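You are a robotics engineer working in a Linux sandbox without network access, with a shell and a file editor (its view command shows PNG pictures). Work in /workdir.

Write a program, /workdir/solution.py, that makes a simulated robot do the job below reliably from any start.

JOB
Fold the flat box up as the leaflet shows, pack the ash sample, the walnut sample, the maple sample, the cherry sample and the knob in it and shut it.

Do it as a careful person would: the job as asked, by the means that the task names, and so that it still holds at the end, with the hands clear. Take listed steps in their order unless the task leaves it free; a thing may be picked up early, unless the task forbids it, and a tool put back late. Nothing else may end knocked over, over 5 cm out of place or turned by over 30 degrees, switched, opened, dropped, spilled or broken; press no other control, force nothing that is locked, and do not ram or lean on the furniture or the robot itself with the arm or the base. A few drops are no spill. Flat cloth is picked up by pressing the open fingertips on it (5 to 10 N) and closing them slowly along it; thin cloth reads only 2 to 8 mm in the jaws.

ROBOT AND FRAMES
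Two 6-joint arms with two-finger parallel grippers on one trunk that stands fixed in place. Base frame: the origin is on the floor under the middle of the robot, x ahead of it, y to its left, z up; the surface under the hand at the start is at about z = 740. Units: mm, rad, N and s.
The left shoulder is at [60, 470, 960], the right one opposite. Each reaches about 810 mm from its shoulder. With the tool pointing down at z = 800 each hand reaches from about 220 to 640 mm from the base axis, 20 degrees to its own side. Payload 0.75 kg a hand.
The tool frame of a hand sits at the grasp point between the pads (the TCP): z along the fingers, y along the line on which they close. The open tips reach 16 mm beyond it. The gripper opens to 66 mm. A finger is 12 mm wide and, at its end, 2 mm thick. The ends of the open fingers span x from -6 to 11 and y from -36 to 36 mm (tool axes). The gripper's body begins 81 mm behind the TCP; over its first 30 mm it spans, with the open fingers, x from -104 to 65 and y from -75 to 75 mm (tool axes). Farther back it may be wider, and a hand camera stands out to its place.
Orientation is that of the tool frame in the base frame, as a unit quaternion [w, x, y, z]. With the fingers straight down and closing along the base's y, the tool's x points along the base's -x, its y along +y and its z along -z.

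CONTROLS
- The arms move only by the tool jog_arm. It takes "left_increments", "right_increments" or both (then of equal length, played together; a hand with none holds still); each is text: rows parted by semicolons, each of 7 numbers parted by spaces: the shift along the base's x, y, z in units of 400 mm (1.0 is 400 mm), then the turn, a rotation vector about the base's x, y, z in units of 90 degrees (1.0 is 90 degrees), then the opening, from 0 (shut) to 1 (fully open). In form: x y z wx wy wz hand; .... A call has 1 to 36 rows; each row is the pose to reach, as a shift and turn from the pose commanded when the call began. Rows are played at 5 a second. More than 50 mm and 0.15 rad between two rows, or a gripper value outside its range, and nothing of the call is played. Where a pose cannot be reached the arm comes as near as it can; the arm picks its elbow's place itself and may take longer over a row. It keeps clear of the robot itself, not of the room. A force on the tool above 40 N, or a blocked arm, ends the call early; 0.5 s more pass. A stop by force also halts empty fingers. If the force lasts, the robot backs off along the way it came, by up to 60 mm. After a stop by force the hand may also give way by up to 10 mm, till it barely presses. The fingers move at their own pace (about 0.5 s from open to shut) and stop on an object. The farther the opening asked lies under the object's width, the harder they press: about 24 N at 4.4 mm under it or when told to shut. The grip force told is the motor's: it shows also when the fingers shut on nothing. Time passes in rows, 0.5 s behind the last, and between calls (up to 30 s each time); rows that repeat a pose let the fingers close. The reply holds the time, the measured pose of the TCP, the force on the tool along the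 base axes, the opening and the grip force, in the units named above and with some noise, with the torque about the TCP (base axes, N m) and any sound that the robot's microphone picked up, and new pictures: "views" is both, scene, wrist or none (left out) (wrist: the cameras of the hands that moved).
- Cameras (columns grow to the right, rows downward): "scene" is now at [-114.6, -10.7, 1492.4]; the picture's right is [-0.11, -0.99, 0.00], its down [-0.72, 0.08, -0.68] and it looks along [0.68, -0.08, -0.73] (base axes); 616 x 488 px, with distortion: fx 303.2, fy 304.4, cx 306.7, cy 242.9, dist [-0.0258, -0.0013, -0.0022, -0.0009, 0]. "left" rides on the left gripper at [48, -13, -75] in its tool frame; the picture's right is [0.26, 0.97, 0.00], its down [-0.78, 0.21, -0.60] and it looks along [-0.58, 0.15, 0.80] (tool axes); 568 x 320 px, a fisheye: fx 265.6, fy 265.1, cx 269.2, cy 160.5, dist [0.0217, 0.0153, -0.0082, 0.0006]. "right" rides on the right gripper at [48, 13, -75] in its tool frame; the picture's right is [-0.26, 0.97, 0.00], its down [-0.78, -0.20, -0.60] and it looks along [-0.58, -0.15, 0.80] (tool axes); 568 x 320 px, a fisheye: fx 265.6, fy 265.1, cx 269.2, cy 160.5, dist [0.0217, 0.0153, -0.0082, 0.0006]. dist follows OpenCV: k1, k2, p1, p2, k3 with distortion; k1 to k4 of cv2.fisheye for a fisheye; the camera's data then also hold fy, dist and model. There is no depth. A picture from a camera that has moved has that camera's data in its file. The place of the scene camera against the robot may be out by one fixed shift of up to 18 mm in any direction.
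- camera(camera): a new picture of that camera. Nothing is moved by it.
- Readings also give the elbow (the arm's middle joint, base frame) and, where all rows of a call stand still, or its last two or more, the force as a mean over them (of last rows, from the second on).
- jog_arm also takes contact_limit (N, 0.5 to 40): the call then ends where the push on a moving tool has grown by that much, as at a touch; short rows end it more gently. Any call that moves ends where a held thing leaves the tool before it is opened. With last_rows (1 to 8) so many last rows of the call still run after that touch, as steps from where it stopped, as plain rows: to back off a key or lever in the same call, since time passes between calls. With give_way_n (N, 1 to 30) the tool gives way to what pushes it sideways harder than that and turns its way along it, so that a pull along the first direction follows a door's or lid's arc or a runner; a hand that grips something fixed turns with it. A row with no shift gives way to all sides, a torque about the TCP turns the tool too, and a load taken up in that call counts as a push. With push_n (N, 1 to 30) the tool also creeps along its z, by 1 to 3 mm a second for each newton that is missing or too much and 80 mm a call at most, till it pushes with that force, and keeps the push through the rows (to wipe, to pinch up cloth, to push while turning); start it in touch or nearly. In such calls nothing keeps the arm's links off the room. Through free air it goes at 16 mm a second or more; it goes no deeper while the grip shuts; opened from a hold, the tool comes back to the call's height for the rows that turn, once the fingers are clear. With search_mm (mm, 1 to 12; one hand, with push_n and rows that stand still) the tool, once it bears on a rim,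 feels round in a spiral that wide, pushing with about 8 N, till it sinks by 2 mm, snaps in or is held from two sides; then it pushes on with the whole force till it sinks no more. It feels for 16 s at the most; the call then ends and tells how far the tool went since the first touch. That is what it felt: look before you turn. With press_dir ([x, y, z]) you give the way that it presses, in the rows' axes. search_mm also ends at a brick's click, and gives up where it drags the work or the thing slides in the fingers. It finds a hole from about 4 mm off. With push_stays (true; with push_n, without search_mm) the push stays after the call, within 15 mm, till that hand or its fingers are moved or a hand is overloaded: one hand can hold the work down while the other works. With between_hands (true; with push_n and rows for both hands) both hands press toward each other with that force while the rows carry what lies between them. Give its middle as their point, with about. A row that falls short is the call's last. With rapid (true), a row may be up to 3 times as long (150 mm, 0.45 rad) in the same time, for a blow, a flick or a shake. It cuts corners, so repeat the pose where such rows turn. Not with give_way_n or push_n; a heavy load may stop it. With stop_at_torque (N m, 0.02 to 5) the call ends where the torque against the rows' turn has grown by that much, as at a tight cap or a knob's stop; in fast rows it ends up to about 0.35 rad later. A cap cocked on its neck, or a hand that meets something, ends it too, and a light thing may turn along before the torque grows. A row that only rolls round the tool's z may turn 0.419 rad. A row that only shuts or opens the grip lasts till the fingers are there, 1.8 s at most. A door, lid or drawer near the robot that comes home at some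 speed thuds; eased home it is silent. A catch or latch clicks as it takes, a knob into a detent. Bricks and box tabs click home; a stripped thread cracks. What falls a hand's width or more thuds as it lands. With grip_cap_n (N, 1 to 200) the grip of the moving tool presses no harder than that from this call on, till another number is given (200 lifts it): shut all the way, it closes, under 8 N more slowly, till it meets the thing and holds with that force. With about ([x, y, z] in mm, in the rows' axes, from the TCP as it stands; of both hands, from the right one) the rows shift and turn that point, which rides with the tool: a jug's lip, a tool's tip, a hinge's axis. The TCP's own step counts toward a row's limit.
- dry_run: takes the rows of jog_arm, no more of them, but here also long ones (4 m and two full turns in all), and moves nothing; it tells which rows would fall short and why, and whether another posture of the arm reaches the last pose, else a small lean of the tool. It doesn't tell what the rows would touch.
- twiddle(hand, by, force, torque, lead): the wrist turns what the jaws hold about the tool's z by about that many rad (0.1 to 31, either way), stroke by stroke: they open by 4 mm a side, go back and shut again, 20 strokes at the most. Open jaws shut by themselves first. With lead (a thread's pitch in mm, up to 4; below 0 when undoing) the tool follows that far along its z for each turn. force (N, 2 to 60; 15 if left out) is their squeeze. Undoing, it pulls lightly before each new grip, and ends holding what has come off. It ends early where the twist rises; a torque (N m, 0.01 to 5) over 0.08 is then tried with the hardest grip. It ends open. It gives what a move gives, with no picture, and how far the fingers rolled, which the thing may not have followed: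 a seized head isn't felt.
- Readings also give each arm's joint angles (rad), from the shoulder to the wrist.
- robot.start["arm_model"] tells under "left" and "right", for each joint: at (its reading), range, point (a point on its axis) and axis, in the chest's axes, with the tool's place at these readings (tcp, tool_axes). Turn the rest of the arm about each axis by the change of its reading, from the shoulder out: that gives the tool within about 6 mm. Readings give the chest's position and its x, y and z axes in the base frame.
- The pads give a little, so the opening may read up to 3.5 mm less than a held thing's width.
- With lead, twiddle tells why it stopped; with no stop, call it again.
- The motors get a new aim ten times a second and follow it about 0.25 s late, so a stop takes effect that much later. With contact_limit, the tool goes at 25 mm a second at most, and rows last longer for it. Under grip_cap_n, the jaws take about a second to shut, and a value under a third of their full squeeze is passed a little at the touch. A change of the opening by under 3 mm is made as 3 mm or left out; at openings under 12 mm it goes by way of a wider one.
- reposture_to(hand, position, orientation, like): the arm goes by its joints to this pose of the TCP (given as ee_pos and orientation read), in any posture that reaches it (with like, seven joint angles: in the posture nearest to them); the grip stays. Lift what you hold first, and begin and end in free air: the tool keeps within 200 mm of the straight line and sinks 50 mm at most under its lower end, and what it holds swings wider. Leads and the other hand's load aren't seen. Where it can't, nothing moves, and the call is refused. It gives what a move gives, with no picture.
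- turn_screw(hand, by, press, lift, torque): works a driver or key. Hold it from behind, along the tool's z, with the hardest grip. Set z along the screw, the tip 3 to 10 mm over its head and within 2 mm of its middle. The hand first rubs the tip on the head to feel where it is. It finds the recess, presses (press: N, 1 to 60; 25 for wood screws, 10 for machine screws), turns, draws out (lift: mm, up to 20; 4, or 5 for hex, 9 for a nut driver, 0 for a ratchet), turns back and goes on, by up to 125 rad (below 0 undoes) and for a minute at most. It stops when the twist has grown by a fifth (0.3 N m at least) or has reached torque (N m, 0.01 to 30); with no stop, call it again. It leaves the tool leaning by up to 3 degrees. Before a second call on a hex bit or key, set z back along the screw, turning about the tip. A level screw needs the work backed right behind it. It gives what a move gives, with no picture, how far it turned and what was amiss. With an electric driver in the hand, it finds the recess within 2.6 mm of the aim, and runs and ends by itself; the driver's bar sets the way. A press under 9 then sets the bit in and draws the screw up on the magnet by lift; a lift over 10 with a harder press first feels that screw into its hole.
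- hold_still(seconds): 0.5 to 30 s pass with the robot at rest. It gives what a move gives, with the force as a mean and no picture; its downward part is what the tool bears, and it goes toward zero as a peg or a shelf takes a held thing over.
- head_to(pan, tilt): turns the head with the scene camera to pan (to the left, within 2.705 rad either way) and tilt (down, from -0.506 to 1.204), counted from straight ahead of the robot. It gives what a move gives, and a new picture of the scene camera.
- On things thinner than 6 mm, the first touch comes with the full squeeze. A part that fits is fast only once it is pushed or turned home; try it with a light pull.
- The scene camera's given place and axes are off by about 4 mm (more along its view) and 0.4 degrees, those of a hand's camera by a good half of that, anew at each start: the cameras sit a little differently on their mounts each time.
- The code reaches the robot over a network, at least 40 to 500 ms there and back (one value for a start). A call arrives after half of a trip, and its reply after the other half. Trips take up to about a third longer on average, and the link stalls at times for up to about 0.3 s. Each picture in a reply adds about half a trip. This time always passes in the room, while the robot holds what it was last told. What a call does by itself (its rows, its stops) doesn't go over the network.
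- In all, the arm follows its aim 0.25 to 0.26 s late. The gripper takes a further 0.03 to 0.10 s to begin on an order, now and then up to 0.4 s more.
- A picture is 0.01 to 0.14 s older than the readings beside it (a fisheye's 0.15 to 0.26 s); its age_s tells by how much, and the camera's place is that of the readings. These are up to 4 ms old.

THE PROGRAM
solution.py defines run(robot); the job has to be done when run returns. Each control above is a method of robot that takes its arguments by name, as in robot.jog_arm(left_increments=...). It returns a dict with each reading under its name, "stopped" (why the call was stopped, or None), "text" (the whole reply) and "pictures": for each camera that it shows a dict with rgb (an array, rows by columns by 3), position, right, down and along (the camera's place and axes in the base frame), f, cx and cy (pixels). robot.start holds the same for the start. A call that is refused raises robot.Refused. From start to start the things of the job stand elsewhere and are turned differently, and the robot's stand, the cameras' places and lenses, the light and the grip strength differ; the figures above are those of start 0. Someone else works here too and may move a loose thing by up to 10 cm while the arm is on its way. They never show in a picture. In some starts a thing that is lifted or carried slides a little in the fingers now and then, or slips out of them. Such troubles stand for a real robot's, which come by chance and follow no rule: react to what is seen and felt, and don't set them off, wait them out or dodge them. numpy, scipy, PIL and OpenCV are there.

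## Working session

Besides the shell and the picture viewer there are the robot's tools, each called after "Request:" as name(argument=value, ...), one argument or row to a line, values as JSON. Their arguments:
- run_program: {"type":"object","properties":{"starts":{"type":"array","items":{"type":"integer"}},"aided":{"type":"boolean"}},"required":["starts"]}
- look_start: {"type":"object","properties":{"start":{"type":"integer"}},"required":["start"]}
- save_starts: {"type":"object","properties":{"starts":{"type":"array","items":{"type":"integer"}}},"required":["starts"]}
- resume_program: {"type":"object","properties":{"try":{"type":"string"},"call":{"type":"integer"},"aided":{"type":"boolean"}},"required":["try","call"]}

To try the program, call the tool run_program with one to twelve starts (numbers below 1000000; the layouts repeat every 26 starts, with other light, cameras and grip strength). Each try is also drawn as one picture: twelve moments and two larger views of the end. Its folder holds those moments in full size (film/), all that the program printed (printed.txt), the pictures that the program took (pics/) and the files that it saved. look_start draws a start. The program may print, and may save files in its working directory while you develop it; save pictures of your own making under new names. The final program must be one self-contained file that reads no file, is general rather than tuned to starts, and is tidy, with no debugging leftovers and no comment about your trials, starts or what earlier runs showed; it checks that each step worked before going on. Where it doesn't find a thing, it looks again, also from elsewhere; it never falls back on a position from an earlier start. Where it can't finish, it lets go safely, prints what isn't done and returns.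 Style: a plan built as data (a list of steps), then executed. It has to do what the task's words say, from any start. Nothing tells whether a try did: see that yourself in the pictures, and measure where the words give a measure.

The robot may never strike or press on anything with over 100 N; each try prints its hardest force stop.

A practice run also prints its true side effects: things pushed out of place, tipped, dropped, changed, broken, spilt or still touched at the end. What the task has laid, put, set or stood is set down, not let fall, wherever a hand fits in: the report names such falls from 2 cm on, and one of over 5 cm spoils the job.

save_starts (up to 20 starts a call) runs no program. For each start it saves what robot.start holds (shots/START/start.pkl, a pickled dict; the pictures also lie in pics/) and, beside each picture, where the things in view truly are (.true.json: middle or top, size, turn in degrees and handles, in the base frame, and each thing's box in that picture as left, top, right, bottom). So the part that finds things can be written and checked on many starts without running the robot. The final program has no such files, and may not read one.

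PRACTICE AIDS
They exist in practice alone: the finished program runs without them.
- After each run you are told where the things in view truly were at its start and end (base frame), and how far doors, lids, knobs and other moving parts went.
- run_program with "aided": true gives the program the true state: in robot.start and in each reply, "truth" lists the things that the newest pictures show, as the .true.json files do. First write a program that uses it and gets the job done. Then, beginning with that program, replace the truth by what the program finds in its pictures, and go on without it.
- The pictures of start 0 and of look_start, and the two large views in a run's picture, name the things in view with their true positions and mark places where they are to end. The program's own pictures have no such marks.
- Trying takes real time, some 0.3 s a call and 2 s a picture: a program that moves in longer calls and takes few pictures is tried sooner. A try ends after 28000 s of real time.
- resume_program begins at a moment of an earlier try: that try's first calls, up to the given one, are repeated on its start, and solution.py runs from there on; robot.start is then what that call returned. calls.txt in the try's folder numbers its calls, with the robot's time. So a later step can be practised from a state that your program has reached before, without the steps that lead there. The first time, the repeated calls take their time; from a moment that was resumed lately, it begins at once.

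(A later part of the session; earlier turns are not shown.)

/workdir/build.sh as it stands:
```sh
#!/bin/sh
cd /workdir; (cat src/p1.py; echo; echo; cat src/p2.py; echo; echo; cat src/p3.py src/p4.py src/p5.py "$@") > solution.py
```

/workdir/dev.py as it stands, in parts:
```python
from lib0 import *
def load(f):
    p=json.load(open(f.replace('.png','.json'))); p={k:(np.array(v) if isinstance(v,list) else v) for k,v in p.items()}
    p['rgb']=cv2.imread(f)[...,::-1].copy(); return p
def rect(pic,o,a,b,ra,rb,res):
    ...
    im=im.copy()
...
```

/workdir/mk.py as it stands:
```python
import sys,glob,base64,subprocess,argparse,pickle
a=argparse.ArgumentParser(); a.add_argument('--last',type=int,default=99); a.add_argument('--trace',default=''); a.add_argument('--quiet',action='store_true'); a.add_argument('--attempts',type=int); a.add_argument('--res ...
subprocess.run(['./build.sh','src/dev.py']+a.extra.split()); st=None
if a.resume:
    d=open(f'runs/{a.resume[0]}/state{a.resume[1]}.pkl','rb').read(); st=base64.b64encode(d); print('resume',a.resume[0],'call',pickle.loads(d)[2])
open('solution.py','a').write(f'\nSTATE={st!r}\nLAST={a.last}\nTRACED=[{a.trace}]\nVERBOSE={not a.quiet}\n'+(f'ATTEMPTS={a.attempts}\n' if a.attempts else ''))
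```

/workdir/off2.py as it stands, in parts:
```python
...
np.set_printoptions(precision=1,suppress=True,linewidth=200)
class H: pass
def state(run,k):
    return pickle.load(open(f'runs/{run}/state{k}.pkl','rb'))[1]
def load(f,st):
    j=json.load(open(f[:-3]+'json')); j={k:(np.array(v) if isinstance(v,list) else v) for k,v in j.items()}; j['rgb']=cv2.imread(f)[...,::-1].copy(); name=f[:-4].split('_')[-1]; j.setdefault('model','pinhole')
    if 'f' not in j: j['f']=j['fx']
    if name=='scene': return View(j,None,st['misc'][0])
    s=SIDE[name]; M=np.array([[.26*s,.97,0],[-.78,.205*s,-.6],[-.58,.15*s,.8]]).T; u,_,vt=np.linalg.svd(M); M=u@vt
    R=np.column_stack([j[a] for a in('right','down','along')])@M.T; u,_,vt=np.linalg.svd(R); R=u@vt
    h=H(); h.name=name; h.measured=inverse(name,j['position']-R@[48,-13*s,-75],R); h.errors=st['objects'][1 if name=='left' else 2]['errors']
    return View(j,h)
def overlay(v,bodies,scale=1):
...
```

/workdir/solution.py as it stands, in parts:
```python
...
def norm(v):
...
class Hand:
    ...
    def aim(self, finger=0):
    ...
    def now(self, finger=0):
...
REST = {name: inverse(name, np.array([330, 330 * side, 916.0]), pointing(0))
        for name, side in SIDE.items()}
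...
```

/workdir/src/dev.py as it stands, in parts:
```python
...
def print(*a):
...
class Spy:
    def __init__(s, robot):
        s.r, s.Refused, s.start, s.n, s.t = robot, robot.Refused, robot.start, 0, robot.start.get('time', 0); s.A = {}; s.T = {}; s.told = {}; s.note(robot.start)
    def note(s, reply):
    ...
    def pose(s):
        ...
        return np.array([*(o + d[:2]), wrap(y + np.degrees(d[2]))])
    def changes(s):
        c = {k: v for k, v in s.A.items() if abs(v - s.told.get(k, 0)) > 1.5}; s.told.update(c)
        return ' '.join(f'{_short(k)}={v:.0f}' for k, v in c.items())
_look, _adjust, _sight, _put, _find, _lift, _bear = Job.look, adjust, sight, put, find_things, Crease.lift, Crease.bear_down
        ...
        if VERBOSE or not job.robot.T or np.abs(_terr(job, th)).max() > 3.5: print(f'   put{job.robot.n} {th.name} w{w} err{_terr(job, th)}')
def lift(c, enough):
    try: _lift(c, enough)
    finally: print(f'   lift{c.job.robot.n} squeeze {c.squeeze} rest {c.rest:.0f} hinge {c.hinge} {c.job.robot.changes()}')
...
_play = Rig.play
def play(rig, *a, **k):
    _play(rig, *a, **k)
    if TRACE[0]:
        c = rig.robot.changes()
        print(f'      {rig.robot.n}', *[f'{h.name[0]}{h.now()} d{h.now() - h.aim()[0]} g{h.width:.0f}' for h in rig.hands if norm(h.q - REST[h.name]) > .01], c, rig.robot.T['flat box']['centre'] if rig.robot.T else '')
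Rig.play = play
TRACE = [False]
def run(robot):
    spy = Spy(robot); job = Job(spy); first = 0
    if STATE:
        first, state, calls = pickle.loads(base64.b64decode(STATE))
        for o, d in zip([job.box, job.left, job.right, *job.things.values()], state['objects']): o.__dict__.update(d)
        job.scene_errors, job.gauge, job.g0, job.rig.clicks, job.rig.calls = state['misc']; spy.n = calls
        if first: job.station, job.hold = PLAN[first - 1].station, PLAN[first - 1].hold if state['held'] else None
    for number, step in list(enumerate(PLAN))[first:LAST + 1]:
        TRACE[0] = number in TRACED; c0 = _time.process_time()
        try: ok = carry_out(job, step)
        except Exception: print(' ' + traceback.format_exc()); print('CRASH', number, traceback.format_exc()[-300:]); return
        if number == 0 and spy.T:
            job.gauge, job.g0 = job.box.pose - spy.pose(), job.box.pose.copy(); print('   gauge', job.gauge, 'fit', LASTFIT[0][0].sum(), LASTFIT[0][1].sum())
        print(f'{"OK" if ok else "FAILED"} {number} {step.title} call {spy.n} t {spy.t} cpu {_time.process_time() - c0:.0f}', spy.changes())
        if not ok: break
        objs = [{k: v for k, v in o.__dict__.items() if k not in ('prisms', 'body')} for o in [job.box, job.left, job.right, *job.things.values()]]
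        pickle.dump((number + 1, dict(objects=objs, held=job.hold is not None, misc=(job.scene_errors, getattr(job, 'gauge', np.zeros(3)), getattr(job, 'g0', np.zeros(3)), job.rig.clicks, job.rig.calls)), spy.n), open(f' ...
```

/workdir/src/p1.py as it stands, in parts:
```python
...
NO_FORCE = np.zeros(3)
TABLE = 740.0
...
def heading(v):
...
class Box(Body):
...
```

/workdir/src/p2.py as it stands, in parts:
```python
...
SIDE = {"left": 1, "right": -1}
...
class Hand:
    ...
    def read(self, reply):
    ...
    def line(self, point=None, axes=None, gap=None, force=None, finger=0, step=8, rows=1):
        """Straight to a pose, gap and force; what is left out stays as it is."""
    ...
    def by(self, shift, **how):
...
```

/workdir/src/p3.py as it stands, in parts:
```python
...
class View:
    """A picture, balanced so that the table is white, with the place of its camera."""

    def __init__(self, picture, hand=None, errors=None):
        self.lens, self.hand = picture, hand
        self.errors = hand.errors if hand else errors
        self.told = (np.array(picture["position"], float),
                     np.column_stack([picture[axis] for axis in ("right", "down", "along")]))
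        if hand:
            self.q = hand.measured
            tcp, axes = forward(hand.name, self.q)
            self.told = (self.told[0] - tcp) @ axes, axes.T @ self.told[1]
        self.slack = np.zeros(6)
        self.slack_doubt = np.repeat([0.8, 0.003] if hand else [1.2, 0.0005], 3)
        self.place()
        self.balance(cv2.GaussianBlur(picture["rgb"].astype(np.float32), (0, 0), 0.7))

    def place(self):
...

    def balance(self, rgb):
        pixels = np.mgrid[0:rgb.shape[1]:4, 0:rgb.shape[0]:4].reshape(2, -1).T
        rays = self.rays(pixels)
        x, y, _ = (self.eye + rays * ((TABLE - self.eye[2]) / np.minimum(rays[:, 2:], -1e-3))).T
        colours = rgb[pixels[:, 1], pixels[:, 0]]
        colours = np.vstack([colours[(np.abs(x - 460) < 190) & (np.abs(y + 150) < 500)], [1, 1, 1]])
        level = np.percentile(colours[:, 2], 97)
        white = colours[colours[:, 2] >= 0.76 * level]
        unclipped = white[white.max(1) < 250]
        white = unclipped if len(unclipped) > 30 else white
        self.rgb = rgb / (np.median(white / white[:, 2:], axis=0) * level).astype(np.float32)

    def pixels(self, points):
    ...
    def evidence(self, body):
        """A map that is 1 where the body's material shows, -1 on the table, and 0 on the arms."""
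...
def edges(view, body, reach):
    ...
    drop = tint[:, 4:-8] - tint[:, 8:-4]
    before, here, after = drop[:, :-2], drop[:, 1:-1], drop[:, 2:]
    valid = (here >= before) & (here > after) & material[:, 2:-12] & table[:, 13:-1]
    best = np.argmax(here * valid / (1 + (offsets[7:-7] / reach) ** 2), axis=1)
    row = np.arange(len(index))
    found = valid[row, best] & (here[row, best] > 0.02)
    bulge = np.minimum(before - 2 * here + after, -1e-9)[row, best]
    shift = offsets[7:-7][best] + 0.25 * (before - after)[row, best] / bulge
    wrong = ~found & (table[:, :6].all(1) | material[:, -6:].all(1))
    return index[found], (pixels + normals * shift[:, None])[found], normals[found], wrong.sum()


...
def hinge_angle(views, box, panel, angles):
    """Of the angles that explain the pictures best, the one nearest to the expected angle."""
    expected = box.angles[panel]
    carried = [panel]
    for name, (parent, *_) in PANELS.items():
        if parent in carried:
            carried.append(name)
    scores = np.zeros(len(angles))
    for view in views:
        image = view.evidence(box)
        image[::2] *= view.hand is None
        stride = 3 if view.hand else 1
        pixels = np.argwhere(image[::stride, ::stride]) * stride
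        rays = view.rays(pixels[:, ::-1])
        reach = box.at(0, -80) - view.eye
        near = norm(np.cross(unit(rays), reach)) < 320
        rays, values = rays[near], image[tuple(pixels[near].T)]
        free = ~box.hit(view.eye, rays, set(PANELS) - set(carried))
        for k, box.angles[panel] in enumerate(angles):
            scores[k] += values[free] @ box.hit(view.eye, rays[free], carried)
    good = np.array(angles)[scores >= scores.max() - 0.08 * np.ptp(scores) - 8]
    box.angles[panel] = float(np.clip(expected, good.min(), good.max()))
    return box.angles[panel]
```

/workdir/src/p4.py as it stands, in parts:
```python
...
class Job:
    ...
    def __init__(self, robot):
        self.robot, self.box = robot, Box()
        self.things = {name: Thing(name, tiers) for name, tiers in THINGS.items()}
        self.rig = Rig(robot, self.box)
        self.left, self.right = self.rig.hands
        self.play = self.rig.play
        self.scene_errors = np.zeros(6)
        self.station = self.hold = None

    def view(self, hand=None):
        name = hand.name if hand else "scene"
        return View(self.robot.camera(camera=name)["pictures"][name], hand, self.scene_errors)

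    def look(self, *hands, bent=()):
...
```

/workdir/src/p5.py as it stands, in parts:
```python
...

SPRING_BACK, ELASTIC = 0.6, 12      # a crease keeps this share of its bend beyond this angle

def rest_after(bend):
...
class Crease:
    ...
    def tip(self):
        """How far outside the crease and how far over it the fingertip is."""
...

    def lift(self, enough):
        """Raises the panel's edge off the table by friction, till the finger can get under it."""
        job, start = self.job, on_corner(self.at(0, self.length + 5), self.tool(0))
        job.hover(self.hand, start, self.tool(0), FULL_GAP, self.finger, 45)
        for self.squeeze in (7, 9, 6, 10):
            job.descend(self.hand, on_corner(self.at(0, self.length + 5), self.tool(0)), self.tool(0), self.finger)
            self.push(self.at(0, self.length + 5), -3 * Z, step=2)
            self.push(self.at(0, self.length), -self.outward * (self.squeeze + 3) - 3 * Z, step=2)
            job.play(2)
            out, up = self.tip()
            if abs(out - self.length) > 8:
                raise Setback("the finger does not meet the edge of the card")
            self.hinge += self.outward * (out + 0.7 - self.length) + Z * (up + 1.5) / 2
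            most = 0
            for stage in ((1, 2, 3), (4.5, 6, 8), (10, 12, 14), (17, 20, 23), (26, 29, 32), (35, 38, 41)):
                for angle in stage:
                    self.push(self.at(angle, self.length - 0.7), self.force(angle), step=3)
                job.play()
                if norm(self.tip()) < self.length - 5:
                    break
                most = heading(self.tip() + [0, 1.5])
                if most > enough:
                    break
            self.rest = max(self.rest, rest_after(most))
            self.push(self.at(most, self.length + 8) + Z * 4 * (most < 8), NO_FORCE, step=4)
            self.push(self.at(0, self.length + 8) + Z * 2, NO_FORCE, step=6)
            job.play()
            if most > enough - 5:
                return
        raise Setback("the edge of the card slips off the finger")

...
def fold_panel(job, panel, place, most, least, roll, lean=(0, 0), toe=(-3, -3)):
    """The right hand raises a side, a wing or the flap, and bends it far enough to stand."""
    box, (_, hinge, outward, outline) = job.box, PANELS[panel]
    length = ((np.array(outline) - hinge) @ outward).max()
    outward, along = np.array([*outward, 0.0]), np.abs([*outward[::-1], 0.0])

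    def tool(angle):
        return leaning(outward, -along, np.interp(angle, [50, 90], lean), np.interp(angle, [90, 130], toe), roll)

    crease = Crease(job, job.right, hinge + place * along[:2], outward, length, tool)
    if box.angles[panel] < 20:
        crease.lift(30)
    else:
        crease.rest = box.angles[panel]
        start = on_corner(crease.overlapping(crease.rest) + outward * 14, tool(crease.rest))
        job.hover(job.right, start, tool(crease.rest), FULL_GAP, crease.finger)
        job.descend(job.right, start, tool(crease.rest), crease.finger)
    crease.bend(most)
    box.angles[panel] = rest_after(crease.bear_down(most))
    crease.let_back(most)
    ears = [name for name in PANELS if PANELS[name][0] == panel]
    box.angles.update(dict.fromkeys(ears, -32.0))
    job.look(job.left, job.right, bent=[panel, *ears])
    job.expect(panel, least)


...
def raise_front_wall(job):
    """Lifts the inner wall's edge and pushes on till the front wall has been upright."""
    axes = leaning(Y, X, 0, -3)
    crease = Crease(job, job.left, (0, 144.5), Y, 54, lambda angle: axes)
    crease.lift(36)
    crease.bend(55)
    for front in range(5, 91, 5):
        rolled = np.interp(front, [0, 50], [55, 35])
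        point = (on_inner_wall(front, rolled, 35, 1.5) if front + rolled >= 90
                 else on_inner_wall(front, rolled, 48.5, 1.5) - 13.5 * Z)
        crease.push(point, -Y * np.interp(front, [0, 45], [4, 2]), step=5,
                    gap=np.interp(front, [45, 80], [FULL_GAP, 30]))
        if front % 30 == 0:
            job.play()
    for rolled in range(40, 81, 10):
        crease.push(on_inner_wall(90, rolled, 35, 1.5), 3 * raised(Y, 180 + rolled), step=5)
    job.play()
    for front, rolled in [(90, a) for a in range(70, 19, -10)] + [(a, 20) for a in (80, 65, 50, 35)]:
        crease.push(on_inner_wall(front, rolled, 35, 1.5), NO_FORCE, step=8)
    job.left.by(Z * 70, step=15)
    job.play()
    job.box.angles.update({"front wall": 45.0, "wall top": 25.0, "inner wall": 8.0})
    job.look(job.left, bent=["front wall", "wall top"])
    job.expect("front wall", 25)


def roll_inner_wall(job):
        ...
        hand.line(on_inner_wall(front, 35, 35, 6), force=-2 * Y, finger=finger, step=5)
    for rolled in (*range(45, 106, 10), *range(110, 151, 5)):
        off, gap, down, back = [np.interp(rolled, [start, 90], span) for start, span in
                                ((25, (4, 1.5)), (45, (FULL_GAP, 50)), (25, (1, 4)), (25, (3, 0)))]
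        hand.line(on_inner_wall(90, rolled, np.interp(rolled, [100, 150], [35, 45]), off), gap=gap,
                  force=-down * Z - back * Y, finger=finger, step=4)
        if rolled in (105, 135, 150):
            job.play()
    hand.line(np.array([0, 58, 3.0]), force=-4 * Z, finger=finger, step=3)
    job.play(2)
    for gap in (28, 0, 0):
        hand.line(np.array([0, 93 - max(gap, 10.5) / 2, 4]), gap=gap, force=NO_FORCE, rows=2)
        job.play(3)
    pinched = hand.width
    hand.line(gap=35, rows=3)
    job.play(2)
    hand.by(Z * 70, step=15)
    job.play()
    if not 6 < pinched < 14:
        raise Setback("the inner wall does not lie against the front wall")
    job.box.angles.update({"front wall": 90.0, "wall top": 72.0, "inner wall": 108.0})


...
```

```bash
cd /workdir && python3 - <<'E'
s=open('src/p3.py').read()
s=s.replace('''    def __init__(self, picture, hand=None, errors=None):
        self.lens, self.hand = picture, hand
''','''    def __init__(self, picture, hand, errors, whites):
        self.lens, self.hand = picture, hand
''')
s=s.replace('''        self.balance(cv2.GaussianBlur(picture["rgb"].astype(np.float32), (0, 0), 0.7))
''','''        rgb = cv2.GaussianBlur(picture["rgb"].astype(np.float32), (0, 0), 0.7)
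        whites.append(self.white(rgb))
        self.rgb = rgb / np.median(whites, axis=0).astype(np.float32)
''')
s=s.replace('''    def balance(self, rgb):
        pixels = np.mgrid[0:rgb.shape[1]:4, 0:rgb.shape[0]:4].reshape(2, -1).T
        rays = self.rays(pixels)
        x, y, _ = (self.eye + rays * ((TABLE - self.eye[2]) / np.minimum(rays[:, 2:], -1e-3))).T
        colours = rgb[pixels[:, 1], pixels[:, 0]]
        colours = np.vstack([colours[(np.abs(x - 460) < 190) & (np.abs(y + 150) < 500)], [1, 1, 1]])
''','''    def on_table(self, rays):
        """Which rays end on the free part of the table."""
        x, y, _ = (self.eye + rays * ((TABLE - self.eye[2]) / np.minimum(rays[:, 2:], -1e-3))).T
        return (np.abs(x - 465) < 175) & (np.abs(y + 150) < 500)

    def white(self, rgb):
        pixels = np.mgrid[0:rgb.shape[1]:4, 0:rgb.shape[0]:4].reshape(2, -1).T
        pixels = pixels[self.on_table(self.rays(pixels))]
        colours = np.vstack([rgb[pixels[:, 1], pixels[:, 0]], [1, 1, 1]])
''')
s=s.replace('''        self.rgb = rgb / (np.median(white / white[:, 2:], axis=0) * level).astype(np.float32)
''','''        return np.median(white / white[:, 2:], axis=0) * level
''')
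s=s.replace('''    wrong = ~found & (table[:, :6].all(1) | material[:, -6:].all(1))
''','''    beyond = view.on_table(view.rays(lines[:, -1]))
    wrong = ~found & (table[:, :6].all(1) | material[:, -6:].all(1) & beyond)
''')
s=s.replace('''    """A picture, balanced so that the table is white, with the place of its camera."""''','''    """A picture with the place of its camera, balanced by the table's colour in all pictures
    that this camera has taken."""''')
open('src/p3.py','w').write(s.rstrip()+'\n')
s=open('src/p4.py').read()
s=s.replace('''        self.scene_errors = np.zeros(6)
''','''        self.scene_errors = np.zeros(6)
        self.whites = {name: [] for name in ("scene", *SIDE)}
''')
s=s.replace('''        return View(self.robot.camera(camera=name)["pictures"][name], hand, self.scene_errors)
''','''        picture = self.robot.camera(camera=name)["pictures"][name]
        return View(picture, hand, self.scene_errors, self.whites[name])
''')
open('src/p4.py','w').write(s)
s=open('off2.py').read()
s=s.replace("return View(j,None,st['misc'][0])","return View(j,None,st['misc'][0],W.setdefault((f.split('/')[1],name),[]))").replace("return View(j,h)","return View(j,h,None,W.setdefault((f.split('/')[1],name),[]))").replace("class H: pass","class H: pass\nW={}\ndef warm(run,st):\n    for f in sorted(glob.glob(f'runs/{run}/pics/*.png'))[3:26]: load(f,st)")
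open('off2.py','w').write(s)
s=open('src/dev.py').read()
s=s.replace("spy.n = calls\n","spy.n = calls; job.whites = state.get('whites', job.whites)\n").replace("dict(objects=objs, ","dict(objects=objs, whites=job.whites, ")
open('src/dev.py','w').write(s)
E
./build.sh; ls runs/045_start8/pics/*.png | tail -22 | tr '\n' ' '; grep camera runs/045_start8/calls.txt | tail -16 | tr '\n' ' '
```

```text
runs/045_start8/pics/299_right.png runs/045_start8/pics/302_scene.png runs/045_start8/pics/304_scene.png runs/045_start8/pics/305_right.png runs/045_start8/pics/310_scene.png runs/045_start8/pics/312_scene.png runs/045_start8/pics/313_right.png runs/045_start8/pics/318_scene.png runs/045_start8/pics/319_left.png runs/045_start8/pics/326_scene.png runs/045_start8/pics/327_left.png runs/045_start8/pics/329_scene.png runs/045_start8/pics/330_left.png runs/045_start8/pics/337_scene.png runs/045_start8/pics/338_left.png runs/045_start8/pics/347_scene.png runs/045_start8/pics/349_scene.png runs/045_start8/pics/350_right.png runs/045_start8/pics/355_scene.png runs/045_start8/pics/356_left.png runs/045_start8/pics/363_scene.png runs/045_start8/pics/364_left.png 282 506.2 s camera 287 514.1 s camera 288 514.2 s camera 295 533.4 s camera 296 533.5 s camera 298 535.9 s camera 299 536.0 s camera 306 555.8 s camera 307 555.9 s camera 316 576.6 s camera 318 580.5 s camera 319 580.6 s camera 324 587.7 s camera 325 587.8 s camera 332 607.1 s camera 333 607.2 s camera 
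```

```bash
cd /workdir && cat > /tmp/v1.py <<'E'
import sys; sys.path.insert(0,'/workdir')
from off2 import *
run='045_start8'; st=state(run,6); warm(run,st); box=Box(); box.__dict__.update({k:v for k,v in st['objects'][0].items()}); box.pose[:]=412.2,42.9,0
box.angles.update({'near front ear':90})
ims=[]; V=[]
for f in ('337_scene','338_left'):
    v=load(f'runs/{run}/pics/{f}.png',st); im=overlay(v,[box]); V.append(v)
    ev=v.evidence(box); e=np.zeros_like(im); e[ev>0]=(0,140,255); e[ev<0]=(255,255,255)
    if 'scene' in f: im,e=[cv2.resize(a[200:360,140:424],(568,320)) for a in (im,e)]
    ims.append(np.hstack([im,e]))
cv2.imwrite('/tmp/a.png',np.vstack(ims))
for vs in (V,V[:1],V[1:]):
    box.angles.update({'near front ear':90}); print(hinge_angle(vs,box,'near front ear',np.arange(-40,131,5)))
E
python3 /tmp/v1.py
```

```text
90.0
90.0
5.0
```

View /tmp/a.png

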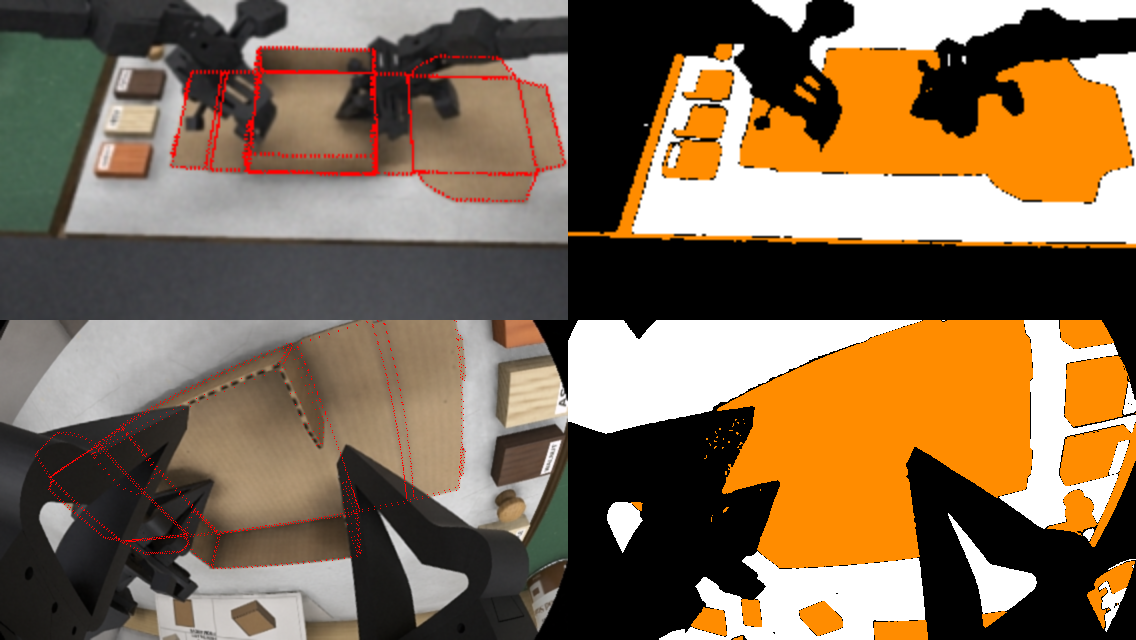

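```bash
cd /workdir && sed -n '335,382p' runs/045_start19/calls.txt | awk '{printf "%s:%s:%s ",$1,$2,substr($4,1,3)}'; echo; ls runs/045_start19/film; grep -n "def roll" -A28 fold.py | cut -c1-260
```

```text
335:730.7:cam 336:731.3:cam 337:734.0:jog 338:734.4:cam 339:735.0:cam 340:737.4:jog 341:745.5:jog 342:747.1:jog 343:749.6:jog 344:752.0:jog 345:754.3:jog 346:756.2:jog 347:758.2:jog 348:760.1:jog 349:762.2:jog 350:764.4:jog 351:769.1:jog 352:773.4:jog 353:775.9:jog 354:780.1:jog 355:781.7:rep 356:783.3:rep 357:785.4:jog 358:787.5:jog 359:788.0:cam 360:792.3:jog 361:792.6:cam 362:793.3:cam 363:795.3:jog 364:797.0:jog 365:799.0:jog 366:801.0:jog 367:801.4:cam 368:802.0:cam 369:804.5:jog 370:813.2:jog 371:814.8:jog 372:817.0:jog 373:821.3:jog 374:825.6:jog 375:828.1:jog 376:832.2:jog 377:833.9:rep 378:835.6:rep 379:837.7:jog 380:839.7:jog 
00_0s.png
01_72s.png
02_170s.png
03_260s.png
04_334s.png
05_435s.png
06_502s.png
07_619s.png
08_655s.png
09_721s.png
10_788s.png
11_840s.png
```

View /workdir/runs/045_start19/film.png

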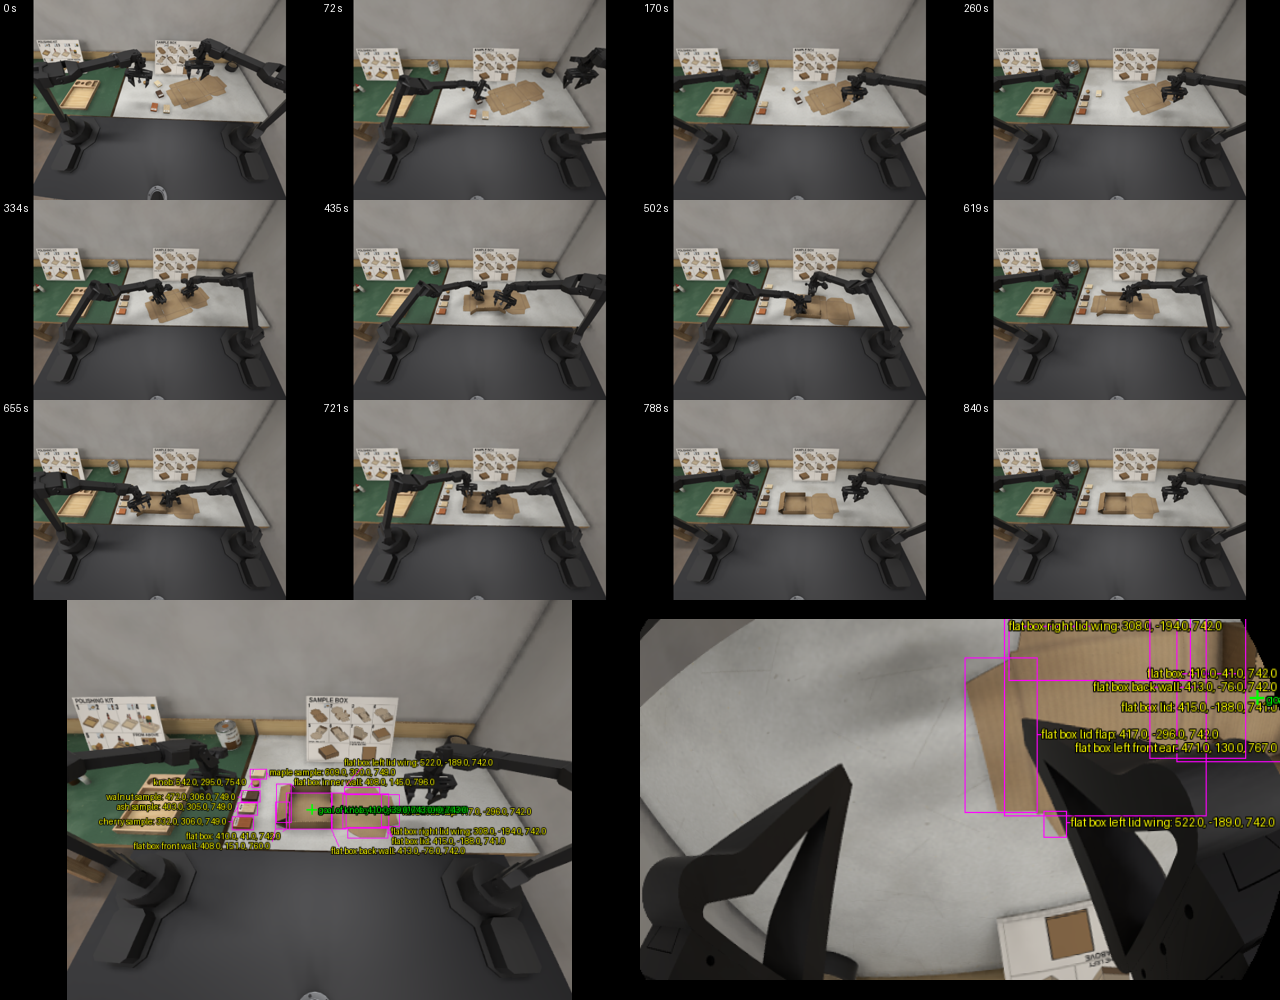

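```bash
cd /workdir && python3 - <<'E'
s=open('src/p3.py').read()
s=s.replace("0.08 * np.ptp(scores)","0.2 * np.ptp(scores)")
open('src/p3.py','w').write(s)
open('mk.py','w').write('''import sys,glob,base64,subprocess,argparse,pickle
a=argparse.ArgumentParser(); a.add_argument('--last',type=int,default=99); a.add_argument('--steps',type=int,default=99); a.add_argument('--pics',default=''); a.add_argument('--attempts',type=int); a.add_argument('--resume',nargs=2,action='append',default=[]); a.add_argument('--extra',default=''); a=a.parse_args()
subprocess.run(['./build.sh','src/dev.py']+a.extra.split()); st={}
for run,k in a.resume:
    d=open(f'runs/{run}/state{k}.pkl','rb').read(); n=pickle.loads(d)[2]; t=[float(l.split()[1]) for l in open(f'runs/{run}/calls.txt') if l.split()[0]==str(n)][0]
    st[t]=base64.b64encode(d); print('resume',run,'call',n,'t',t)
open('solution.py','a').write(f'\\nSTATES={st!r}\\nLAST={a.last}\\nSTEPS={a.steps}\\nPICS=[{a.pics}]\\nVERBOSE=False\\n'+(f'ATTEMPTS={a.attempts}\\n' if a.attempts else ''))
''')
s=open('src/dev.py').read()
s=s.replace('''    _play(rig, *a, **k)
    if TRACE[0]:
        c = rig.robot.changes()
        print(f'      {rig.robot.n}', *[f'{h.name[0]}{h.now()} d{h.now() - h.aim()[0]} g{h.width:.0f}' for h in rig.hands if norm(h.q - REST[h.name]) > .01], c, rig.robot.T['flat box']['centre'] if rig.robot.T else '')
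''','''    moving = [h for h in rig.hands if h.rows]
    try: _play(rig, *a, **k)
    finally:
        spy = rig.robot; c = spy.changes('trace'); b = ''
        if spy.T:
            b = spy.pose()
            if norm(b - spy.was) > 1.5: spy.was = b
            else: b = ''
        print(f'      {spy.n}', *[f'{h.name[0]}{h.now()} d{h.now() - h.aim()[0]} g{h.width:.0f}' for h in moving], c, b)
        if TRACE[0]:
            for cam in ('scene', 'left', 'right'):
                p = spy.camera(camera=cam)['pictures'][cam]['rgb']
''')
s=s.replace('''    def changes(s):
        c = {k: v for k, v in s.A.items() if abs(v - s.told.get(k, 0)) > 1.5}; s.told.update(c)''','''    def changes(s, who=''):
        told = s.told.setdefault(who, {}); c = {k: v for k, v in s.A.items() if abs(v - told.get(k, 0)) > 1.5}; told.update(c)''')
s=s.replace("s.A = {}; s.T = {};","s.A = {}; s.was = np.zeros(3); s.T = {};")
s=s.replace('''    if STATE:
        first, state, calls = pickle.loads(base64.b64decode(STATE))''','''    if STATES and spy.t > 1:
        first, state, calls = pickle.loads(base64.b64decode(STATES[min(STATES, key=lambda t: abs(t - spy.t))]))''')
s=s.replace("[first:LAST + 1]:","[first:min(LAST + 1, first + STEPS)]:").replace("number in TRACED","number in PICS")
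open('src/dev.py','w').write(s)
E
python3 mk.py --resume 045_start19 8 --resume 045_start5 7 --last 10 --attempts 1 --pics 9
```

```text
resume 045_start19 call 336 t 731.3
resume 045_start5 call 368 t 689.1
```

Request:
resume_program(
  try="045_start19",
  call=336,
  aided=true,
)

```text
start 19: the program ran to its end; ended at 816 s after 73 calls; force stops 0; side effects: none; picture: runs/046_start19/film.png
truly, at the start (base frame, mm): flat box middle [498.0, -255.0, 741.0], turned -156.0 degrees; ash sample middle [307.0, -45.0, 749.0], turned -91.0 degrees; flat box inside top [498.0, -256.0, 743.0], turned -156.0 degrees; walnut sample middle [453.0, 15.0, 749.0], turned -62.0 degrees; maple sample middle [571.0, 35.0, 749.0], turned -51.0 degrees; cherry sample middle [319.0, 51.0, 749.0], turned -97.0 degrees; knob middle [576.0, 156.0, 754.0], turned -91.0 degrees; flat box right front ear middle [343.0, -195.0, 741.0], turned to -0.0 degrees (shut 90.0, open 0.0); flat box front wall middle [450.0, -147.0, 741.0], turned to -0.0 degrees (shut 90.0, open 0.0); flat box right side middle [391.0, -302.0, 741.0], turned to 0.0 degrees (shut 90.0, open 0.0); flat box wall top middle [438.0, -121.0, 741.0], turned to -0.0 degrees (shut 90.0, open 0.0); flat box inner wall middle [427.0, -95.0, 741.0], turned to -0.0 degrees (shut 90.0, open 0.0); flat box left front ear middle [557.0, -100.0, 741.0], turned to -0.0 degrees (shut 90.0, open 0.0); flat box right back ear middle [439.0, -409.0, 741.0], turned to 0.0 degrees (shut 90.0, open 0.0); flat box left side middle [605.0, -207.0, 741.0], turned to 0.0 degrees (shut 90.0, open 0.0); flat box back wall middle [546.0, -362.0, 741.0], turned to -0.0 degrees (shut 90.0, open 0.0)
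truly, at the end (base frame, mm): flat box middle [408.0, 40.0, 741.0], turned -178.0 degrees; ash sample middle [403.0, 305.0, 749.0], turned 180.0 degrees; flat box inside top [408.0, 39.0, 743.0], turned -178.0 degrees; walnut sample middle [472.0, 306.0, 749.0], turned -180.0 degrees; maple sample middle [609.0, 300.0, 749.0], turned 179.0 degrees; cherry sample middle [332.0, 306.0, 749.0], turned 180.0 degrees; knob middle [542.0, 295.0, 754.0], turned -153.0 degrees; flat box lid flap middle [421.0, -296.0, 742.0], turned to 0.0 degrees (shut 90.0, open 0.0); flat box right lid wing middle [310.0, -196.0, 742.0], turned to 0.1 degrees (shut 90.0, open 0.0); flat box wall top middle [403.0, 163.0, 785.0], turned to 45.8 degrees (shut 90.0, open 0.0); flat box inner wall middle [404.0, 141.0, 802.0], turned to 50.6 degrees (shut 90.0, open 0.0); flat box lid middle [417.0, -189.0, 741.0], turned to -0.0 degrees (shut 90.0, open 0.0); flat box front wall middle [403.0, 148.0, 762.0], turned to 51.8 degrees (shut 90.0, open 0.0); flat box right front ear middle [342.0, 127.0, 767.0], turned to 89.1 degrees (shut 90.0, open 0.0); flat box left front ear middle [467.0, 131.0, 768.0], turned to 89.1 degrees (shut 90.0, open 0.0); flat box left lid wing middle [524.0, -188.0, 742.0], turned to 0.1 degrees (shut 90.0, open 0.0)
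truly, parts that move: flat box right front ear turns from 90 (shut) to 0 (open) degrees: -0 at the start, -70.6 to 168.1 on the way, 89.1 at the end; flat box front wall turns from 90 (shut) to 0 (open) degrees: -0 at the start, -0 to 90.7 on the way, 51.8 at the end; flat box right side turns from 90 (shut) to 0 (open) degrees: 0 at the start, 0 to 158.7 on the way, 89.8 at the end; flat box wall top turns from 90 (shut) to 0 (open) degrees: -0 at the start, -0 to 98.3 on the way, 45.8 at the end; flat box inner wall turns from 90 (shut) to 0 (open) degrees: -0 at the start, -0 to 96.1 on the way, 50.6 at the end; flat box left front ear turns from 90 (shut) to 0 (open) degrees: -0 at the start, -69.4 to 171.8 on the way, 89.1 at the end; flat box right back ear turns from 90 (shut) to 0 (open) degrees: 0 at the start, -70.6 to 170.8 on the way, 91.4 at the end; flat box left side turns from 90 (shut) to 0 (open) degrees: 0 at the start, 0 to 158.9 on the way, 88.9 at the end
roll the inner wall over the ears: the left hand did not get where it was sent
FAILED 9 roll the inner wall over the ears call 409 t 814.3 cpu 1 nbe=91 fbe=91 iw=51 ns=90 fs=89 wt=46 fw=52 nfe=89 ffe=89
```

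Request:
resume_program(
  try="045_start5",
  call=368,
  aided=true,
)

```text
start 5: the program ran to its end; ended at 757 s after 33 calls; force stops 0; side effects: none; picture: runs/047_start5/film.png
truly, at the start (base frame, mm): flat box middle [391.0, -219.0, 741.0], turned 151.0 degrees; ash sample middle [309.0, 2.0, 749.0], turned -69.0 degrees; flat box inside top [391.0, -221.0, 743.0], turned 151.0 degrees; walnut sample middle [409.0, 50.0, 749.0], turned -97.0 degrees; maple sample middle [551.0, -8.0, 749.0], turned -126.0 degrees; cherry sample middle [414.0, 144.0, 749.0], turned -70.0 degrees; knob middle [558.0, 159.0, 754.0], turned -91.0 degrees; flat box right front ear middle [347.0, -59.0, 741.0], turned to -0.0 degrees (shut 90.0, open 0.0); flat box right side middle [289.0, -162.0, 741.0], turned to 0.0 degrees (shut 90.0, open 0.0); flat box inner wall middle [477.0, -67.0, 741.0], turned to -0.0 degrees (shut 90.0, open 0.0); flat box right back ear middle [232.0, -263.0, 741.0], turned to 0.0 degrees (shut 90.0, open 0.0); flat box wall top middle [463.0, -92.0, 741.0], turned to -0.0 degrees (shut 90.0, open 0.0); flat box front wall middle [449.0, -117.0, 741.0], turned to -0.0 degrees (shut 90.0, open 0.0); flat box back wall middle [334.0, -321.0, 741.0], turned to -0.0 degrees (shut 90.0, open 0.0); flat box right lid wing middle [184.0, -369.0, 741.0], turned to 0.0 degrees (shut 90.0, open 0.0); flat box left side middle [494.0, -277.0, 741.0], turned to 0.0 degrees (shut 90.0, open 0.0)
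truly, at the end (base frame, mm): flat box middle [408.0, 33.0, 742.0], turned -180.0 degrees; ash sample middle [398.0, 305.0, 749.0], turned 180.0 degrees; flat box inside top [408.0, 31.0, 743.0], turned -180.0 degrees; walnut sample middle [466.0, 306.0, 749.0], turned 179.0 degrees; maple sample middle [602.0, 303.0, 749.0], turned 180.0 degrees; cherry sample middle [330.0, 308.0, 749.0], turned 180.0 degrees; knob middle [535.0, 299.0, 754.0], turned -150.0 degrees; flat box lid flap middle [408.0, -304.0, 742.0], turned to 0.0 degrees (shut 90.0, open 0.0); flat box right lid wing middle [301.0, -200.0, 742.0], turned to 0.1 degrees (shut 90.0, open 0.0); flat box inner wall middle [408.0, 208.0, 742.0], turned to -0.1 degrees (shut 90.0, open 0.0); flat box lid middle [408.0, -196.0, 741.0], turned to 0.0 degrees (shut 90.0, open 0.0); flat box wall top middle [408.0, 179.0, 742.0], turned to -0.1 degrees (shut 90.0, open 0.0); flat box right front ear middle [340.0, 119.0, 773.0], turned to 94.7 degrees (shut 90.0, open 0.0); flat box front wall middle [408.0, 150.0, 742.0], turned to 0.1 degrees (shut 90.0, open 0.0); flat box left lid wing middle [515.0, -200.0, 742.0], turned to 0.1 degrees (shut 90.0, open 0.0); flat box left front ear middle [473.0, 120.0, 770.0], turned to 92.9 degrees (shut 90.0, open 0.0)
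truly, parts that move: flat box right front ear turns from 90 (shut) to 0 (open) degrees: -0 at the start, -63 to 169.7 on the way, 94.7 at the end; flat box right side turns from 90 (shut) to 0 (open) degrees: 0 at the start, 0 to 156.4 on the way, 78 at the end; flat box inner wall turns from 90 (shut) to 0 (open) degrees: -0 at the start, -0.1 to 14.4 on the way, -0.1 at the end; flat box right back ear turns from 90 (shut) to 0 (open) degrees: 0 at the start, -62.9 to 169.5 on the way, 90.5 at the end; flat box wall top turns from 90 (shut) to 0 (open) degrees: -0 at the start, -0.1 to 14.8 on the way, -0.1 at the end; flat box front wall turns from 90 (shut) to 0 (open) degrees: -0 at the start, -0 to 3.9 on the way, 0.1 at the end; flat box back wall turns from 90 (shut) to 0 (open) degrees: -0 at the start, -0.5 to -0 on the way, -0 at the end; flat box right lid wing turns from 90 (shut) to 0 (open) degrees: 0 at the start, 0 to 0.1 on the way, 0.1 at the end
raise the front wall: the front wall stands at 9 degrees
FAILED 8 raise the front wall call 401 t 757.4 cpu 2
```

```bash
cd /workdir; cut -c1-170 runs/046_start19/log.txt; echo; cut -c1-170 runs/047_start5/log.txt; ls runs/046_start19/pics/*.png | head -50 | xargs -n1 basename | tr '\n' ' '
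```

```text
      337 l[  3.  199.7 127.8] d[3.  2.1 2.5] g66 nbe=92 fbe=92 iw=5 ns=86 fs=86 wt=29 fw=47 nfe=92 ffe=92 [416.9  34.6  -1. ]
      343 l[ -2.4 199.9  65.9] d[-2.4  2.3  0.6] g66  
      348 l[-2.3 69.9 46.4] d[-2.3 -5.1 -0.9] g50 iw=17 ns=88 wt=82 fw=91 nfe=96 ffe=95 
      352 l[-2.  75.3 23.6] d[-2.  -3.2 -1. ] g51 iw=30 ns=90 wt=98 nfe=93 ffe=93 
      356 l[-1.8 81.5 11.5] d[-1.8 -3.8 -2.4] g51 iw=46 fs=90 
      360 l[-1.9 79.5  1.6] d[-1.9 -3.5 -0.1] g50 wt=96 fw=88 
      364 l[-2.3 74.2  1.8] d[-2.3 -4.8 -2.2] g38  
      368 l[-2.4 79.4  2.1] d[-2.4 -8.4 -1.9] g28 iw=91 wt=64 
      372 l[-2.6 79.6  2.1] d[-2.6 -8.1 -1.9] g28  
      376 l[-2.7 80.7  2.7] d[-2.7 -7.  -1.3] g35 iw=86 wt=66 
      380 l[-14.2  84.3  28.3] d[-14.2  -3.4 -45.7] g37 bw=6 iw=94 wt=48 fw=85 [409.   45.    1.9]
roll the inner wall over the ears: the left hand did not get where it was sent
      384 l[ -9.8  85.6 126.3] d[ 1.8  0.7 -1.9] g51 bw=0 iw=51 wt=46 fw=52 [408.7  42.8   1.8]
      388 r[ -4.5 -66.   90.7] d[ 2.4 -5.1 -4.5] g14 fs=89 nfe=89 ffe=89 [407.6  40.4   2.2]
      392 l[-90.7 296.6 162.4] d[ 3.7 -3.2  2.7] g66  
      396 r[ -81.4 -373.9  164.4] d[-0.3 -3.7  2.8] g66  
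      402 l[-93.5 299.8 161.8] d[ 0.9 -0.   2.1] g66  
      406 r[ -79.2 -372.6  164. ] d[ 1.9 -2.3  2.4] g66  
FAILED 9 roll the inner wall over the ears call 409 t 814.3 cpu 1 nbe=91 fbe=91 iw=51 ns=90 fs=89 wt=46 fw=52 nfe=89 ffe=89

      369 l[ -1.3 170.8  45.4] d[-1.3  0.3 -1.4] g66 fbe=91 nfe=95 nbe=90 fs=85 ns=78 ffe=93 [409.2  34.4  -0.1]
      372 l[  1.2 169.5  14. ] d[ 1.2 -1.1  0.3] g66  
      373 l[ -0.4 170.2   4.9] d[-0.4 -0.4 -0.9] g66  
      374 l[ -2.  165.3   1.3] d[-2.  -0.2 -0.5] g66 r[  2.  -36.4   6.1] d[ 0.1 -0.7 -1.1] g0  
      375 l[ -2.  165.2   2.9] d[-2.  -0.1 -1.1] g66 r[  2.  -36.4   6.1] d[ 0.1 -0.7 -1.1] g0  
      376 l[ -2.3 165.2   5.8] d[-2.3  0.2 -2.9] g66 r[  2.1 -36.4   6.1] d[ 0.2 -0.7 -1.1] g0 fw=2 
      377 l[ -2.1 164.9  11.3] d[-2.1  0.8 -2.8] g66 r[  2.1 -36.4   6.1] d[ 0.2 -0.7 -1.1] g0 wt=3 iw=2 
      378 l[ -1.8 163.3  19.1] d[-1.8  1.6 -3.1] g66 r[  2.1 -36.4   6.1] d[ 0.2 -0.7 -1.1] g0 wt=7 iw=6 
      379 l[ -1.8 160.5  27.3] d[-1.8  2.5 -2.4] g66 r[  2.1 -36.4   6.1] d[ 0.2 -0.7 -1.1] g0 wt=11 iw=11 
      380 l[ -1.5 157.6  33.5] d[-1.5  4.4 -3.1] g66 r[  2.1 -36.4   6.1] d[ 0.2 -0.7 -1.1] g0 wt=15 iw=14 
      381 l[  1.4 174.8   3.6] d[1.4 0.8 0.4] g66 r[  2.  -36.4   6. ] d[ 0.1 -0.7 -1.2] g0 fw=0 wt=-0 iw=-0 
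   lift381 squeeze 7 rest 14 hinge [  0. 145.   1.] fbe=91 nfe=95 nbe=90 fs=85 ns=78 ffe=93
      382 l[-11.7 141.5   5.9] d[-11.7 -23.1   2.7] g66 r[  1.9 -36.3   6.1] d[-0.  -0.6 -1.1] g0  
      383 l[-12.  137.3  15.1] d[-12.  -24.3   2.8] g66 r[  1.9 -36.3   6.1] d[-0.  -0.6 -1.1] g0  
      384 l[-13.4 133.9  21.2] d[-13.4 -23.2   0.6] g66 r[  1.9 -36.3   6.1] d[-0.  -0.6 -1.1] g0  
      385 l[-13.  129.3  28.9] d[-13.  -22.    0.9] g66 r[  1.9 -36.3   6.1] d[-0.  -0.6 -1.1] g0  
      386 l[ -8.8 128.9  35.4] d[ -8.8 -15.4   1.2] g66 r[  1.9 -36.3   6.1] d[-0.  -0.6 -1. ] g0  
      387 l[ -6.2 114.7  66.6] d[-6.2 -8.  -0.6] g66 r[  1.9 -36.3   6. ] d[-0.  -0.6 -1.2] g0  
      388 l[-5.  86.1 90. ] d[-5.  -5.5  0.7] g50 r[  1.9 -36.3   6.1] d[-0.  -0.6 -1.1] g0  
      389 l[-6.  49.4 90. ] d[-6.  -5.8  0.1] g30 r[  1.9 -36.3   6.1] d[-0.  -0.6 -1.1] g0  
      390 l[-2.2 37.9 61.2] d[-2.2  0.8 -5. ] g30 r[  1.8 -36.3   6.1] d[-0.1 -0.6 -1.1] g0  
      391 l[  0.  147.1 133.2] d[ 0.   2.3 -1.5] g30 r[  1.7 -36.4   6.1] d[-0.2 -0.7 -1.1] g0  
   look393 l [410.5  37.2   0.1] err[-2.   0.3  0.2] fit[157  27]/[32 13] fw 9/0 wt 20/-0 iw 9/-0
raise the front wall: the front wall stands at 9 degrees
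      394 l[ -0.  151.7 232. ] d[-0.7  2.6 -1.2] g44  
      395 r[  1.9 -70.6  91.7] d[ 0.6 -2.9 -3.6] g14  [408.3  32.9  -0.1]
      396 l[-79.5 296.3 161.3] d[0.9 0.3 3.1] g66  
      397 r[ -82.5 -365.3  162. ] d[-0.7 -1.5  2.3] g66  
      400 l[-79.5 296.8 159.3] d[1.  0.8 1.1] g66  
      401 r[ -80.2 -364.8  160.2] d[ 1.6 -1.1  0.5] g66  
FAILED 8 raise the front wall call 401 t 757.4 cpu 2 
386_left.png 388_scene.png 389_left.png 390_right.png 391_scene.png 392_left.png 394_scene.png 395_left.png 396_right.png 399_scene.png 400_left.png 401_right.png 403_scene.png 404_left.png 405_right.png 407_scene.png 408_left.png 409_right.png 411_scene.png 412_left.png 413_right.png 415_scene.png 416_left.png 417_right.png 419_scene.png 420_left.png 421_right.png 423_scene.png 424_left.png 425_right.png 427_scene.png 428_left.png 429_right.png 431_scene.png 432_left.png 433_right.png 435_scene.png 436_left.png 437_right.png 439_scene.png 440_left.png 441_right.png 443_scene.png 444_left.png 445_right.png 447_scene.png 448_left.png 449_right.png 453_scene.png 454_left.png 
```

```bash
cd /workdir && python3 - <<'E'
s=open('src/p5.py').read()
s=s.replace("SPRING_BACK, ELASTIC = 0.6, 12 ","SPRING_BACK, ELASTIC = 0.61, 14.5")
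s=s.replace('''    def lift(self, enough):
        """Raises the panel's edge off the table by friction, till the finger can get under it."""
''','''    def lift(self, creases=1):
        """Raises the panel's edge off the table by friction, till so many creases in a row keep
        enough of the bend for the finger to get under it."""
''')
s=s.replace('''            for stage in ((1, 2, 3), (4.5, 6, 8), (10, 12, 14), (17, 20, 23), (26, 29, 32), (35, 38, 41)):
''','''            for stage in np.reshape([1, 2, 3, 4.5, 6, 8, 10, 12, 14, *range(17, 69, 3)], (-1, 3)):
''')
s=s.replace('''                most = heading(self.tip() + [0, 1.5])
                if most > enough:
                    break
            self.rest = max(self.rest, rest_after(most))
''','''                most = heading(self.tip() + [0, 1.5])
                self.rest = max(self.rest, rest_after(most - (creases - 1) * 20))
                if self.rest > 11:
                    break
''')
s=s.replace("            if most > enough - 5:\n","            if self.rest > 6:\n")
s=s.replace("crease.lift(30)","crease.lift()").replace("crease.lift(36)","crease.lift(2)")
old=s[s.index("    hand.line(np.array([0, 58, 3.0])"):s.index("    if not 6 < pinched")]
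s=s.replace(old,'''    for gap, height in ((40, 11), (32, 9), (24, 7), (16, 6), (0, 6), (0, 6)):
        hand.line(np.array([0, 93 - max(gap, 10.5) / 2, height]), gap=gap, force=-6 * Z, rows=2)
        job.play(2)
    pinched = hand.width
    hand.line(np.array([0, 72, 8.0]), gap=60, force=NO_FORCE, rows=4)
    job.play(2)
    hand.by(Z * 70, step=15)
    job.play()
''')
open('src/p5.py','w').write(s)
s=open('src/dev.py').read()
s=s.replace("def lift(c, enough):\n    try: _lift(c, enough)","def lift(c, *a):\n    try: _lift(c, *a)")
open('src/dev.py','w').write(s)
E
python3 mk.py --resume 045_start19 8 --resume 045_start5 7 --last 10 --attempts 1
```

```text
resume 045_start19 call 336 t 731.3
resume 045_start5 call 368 t 689.1
```

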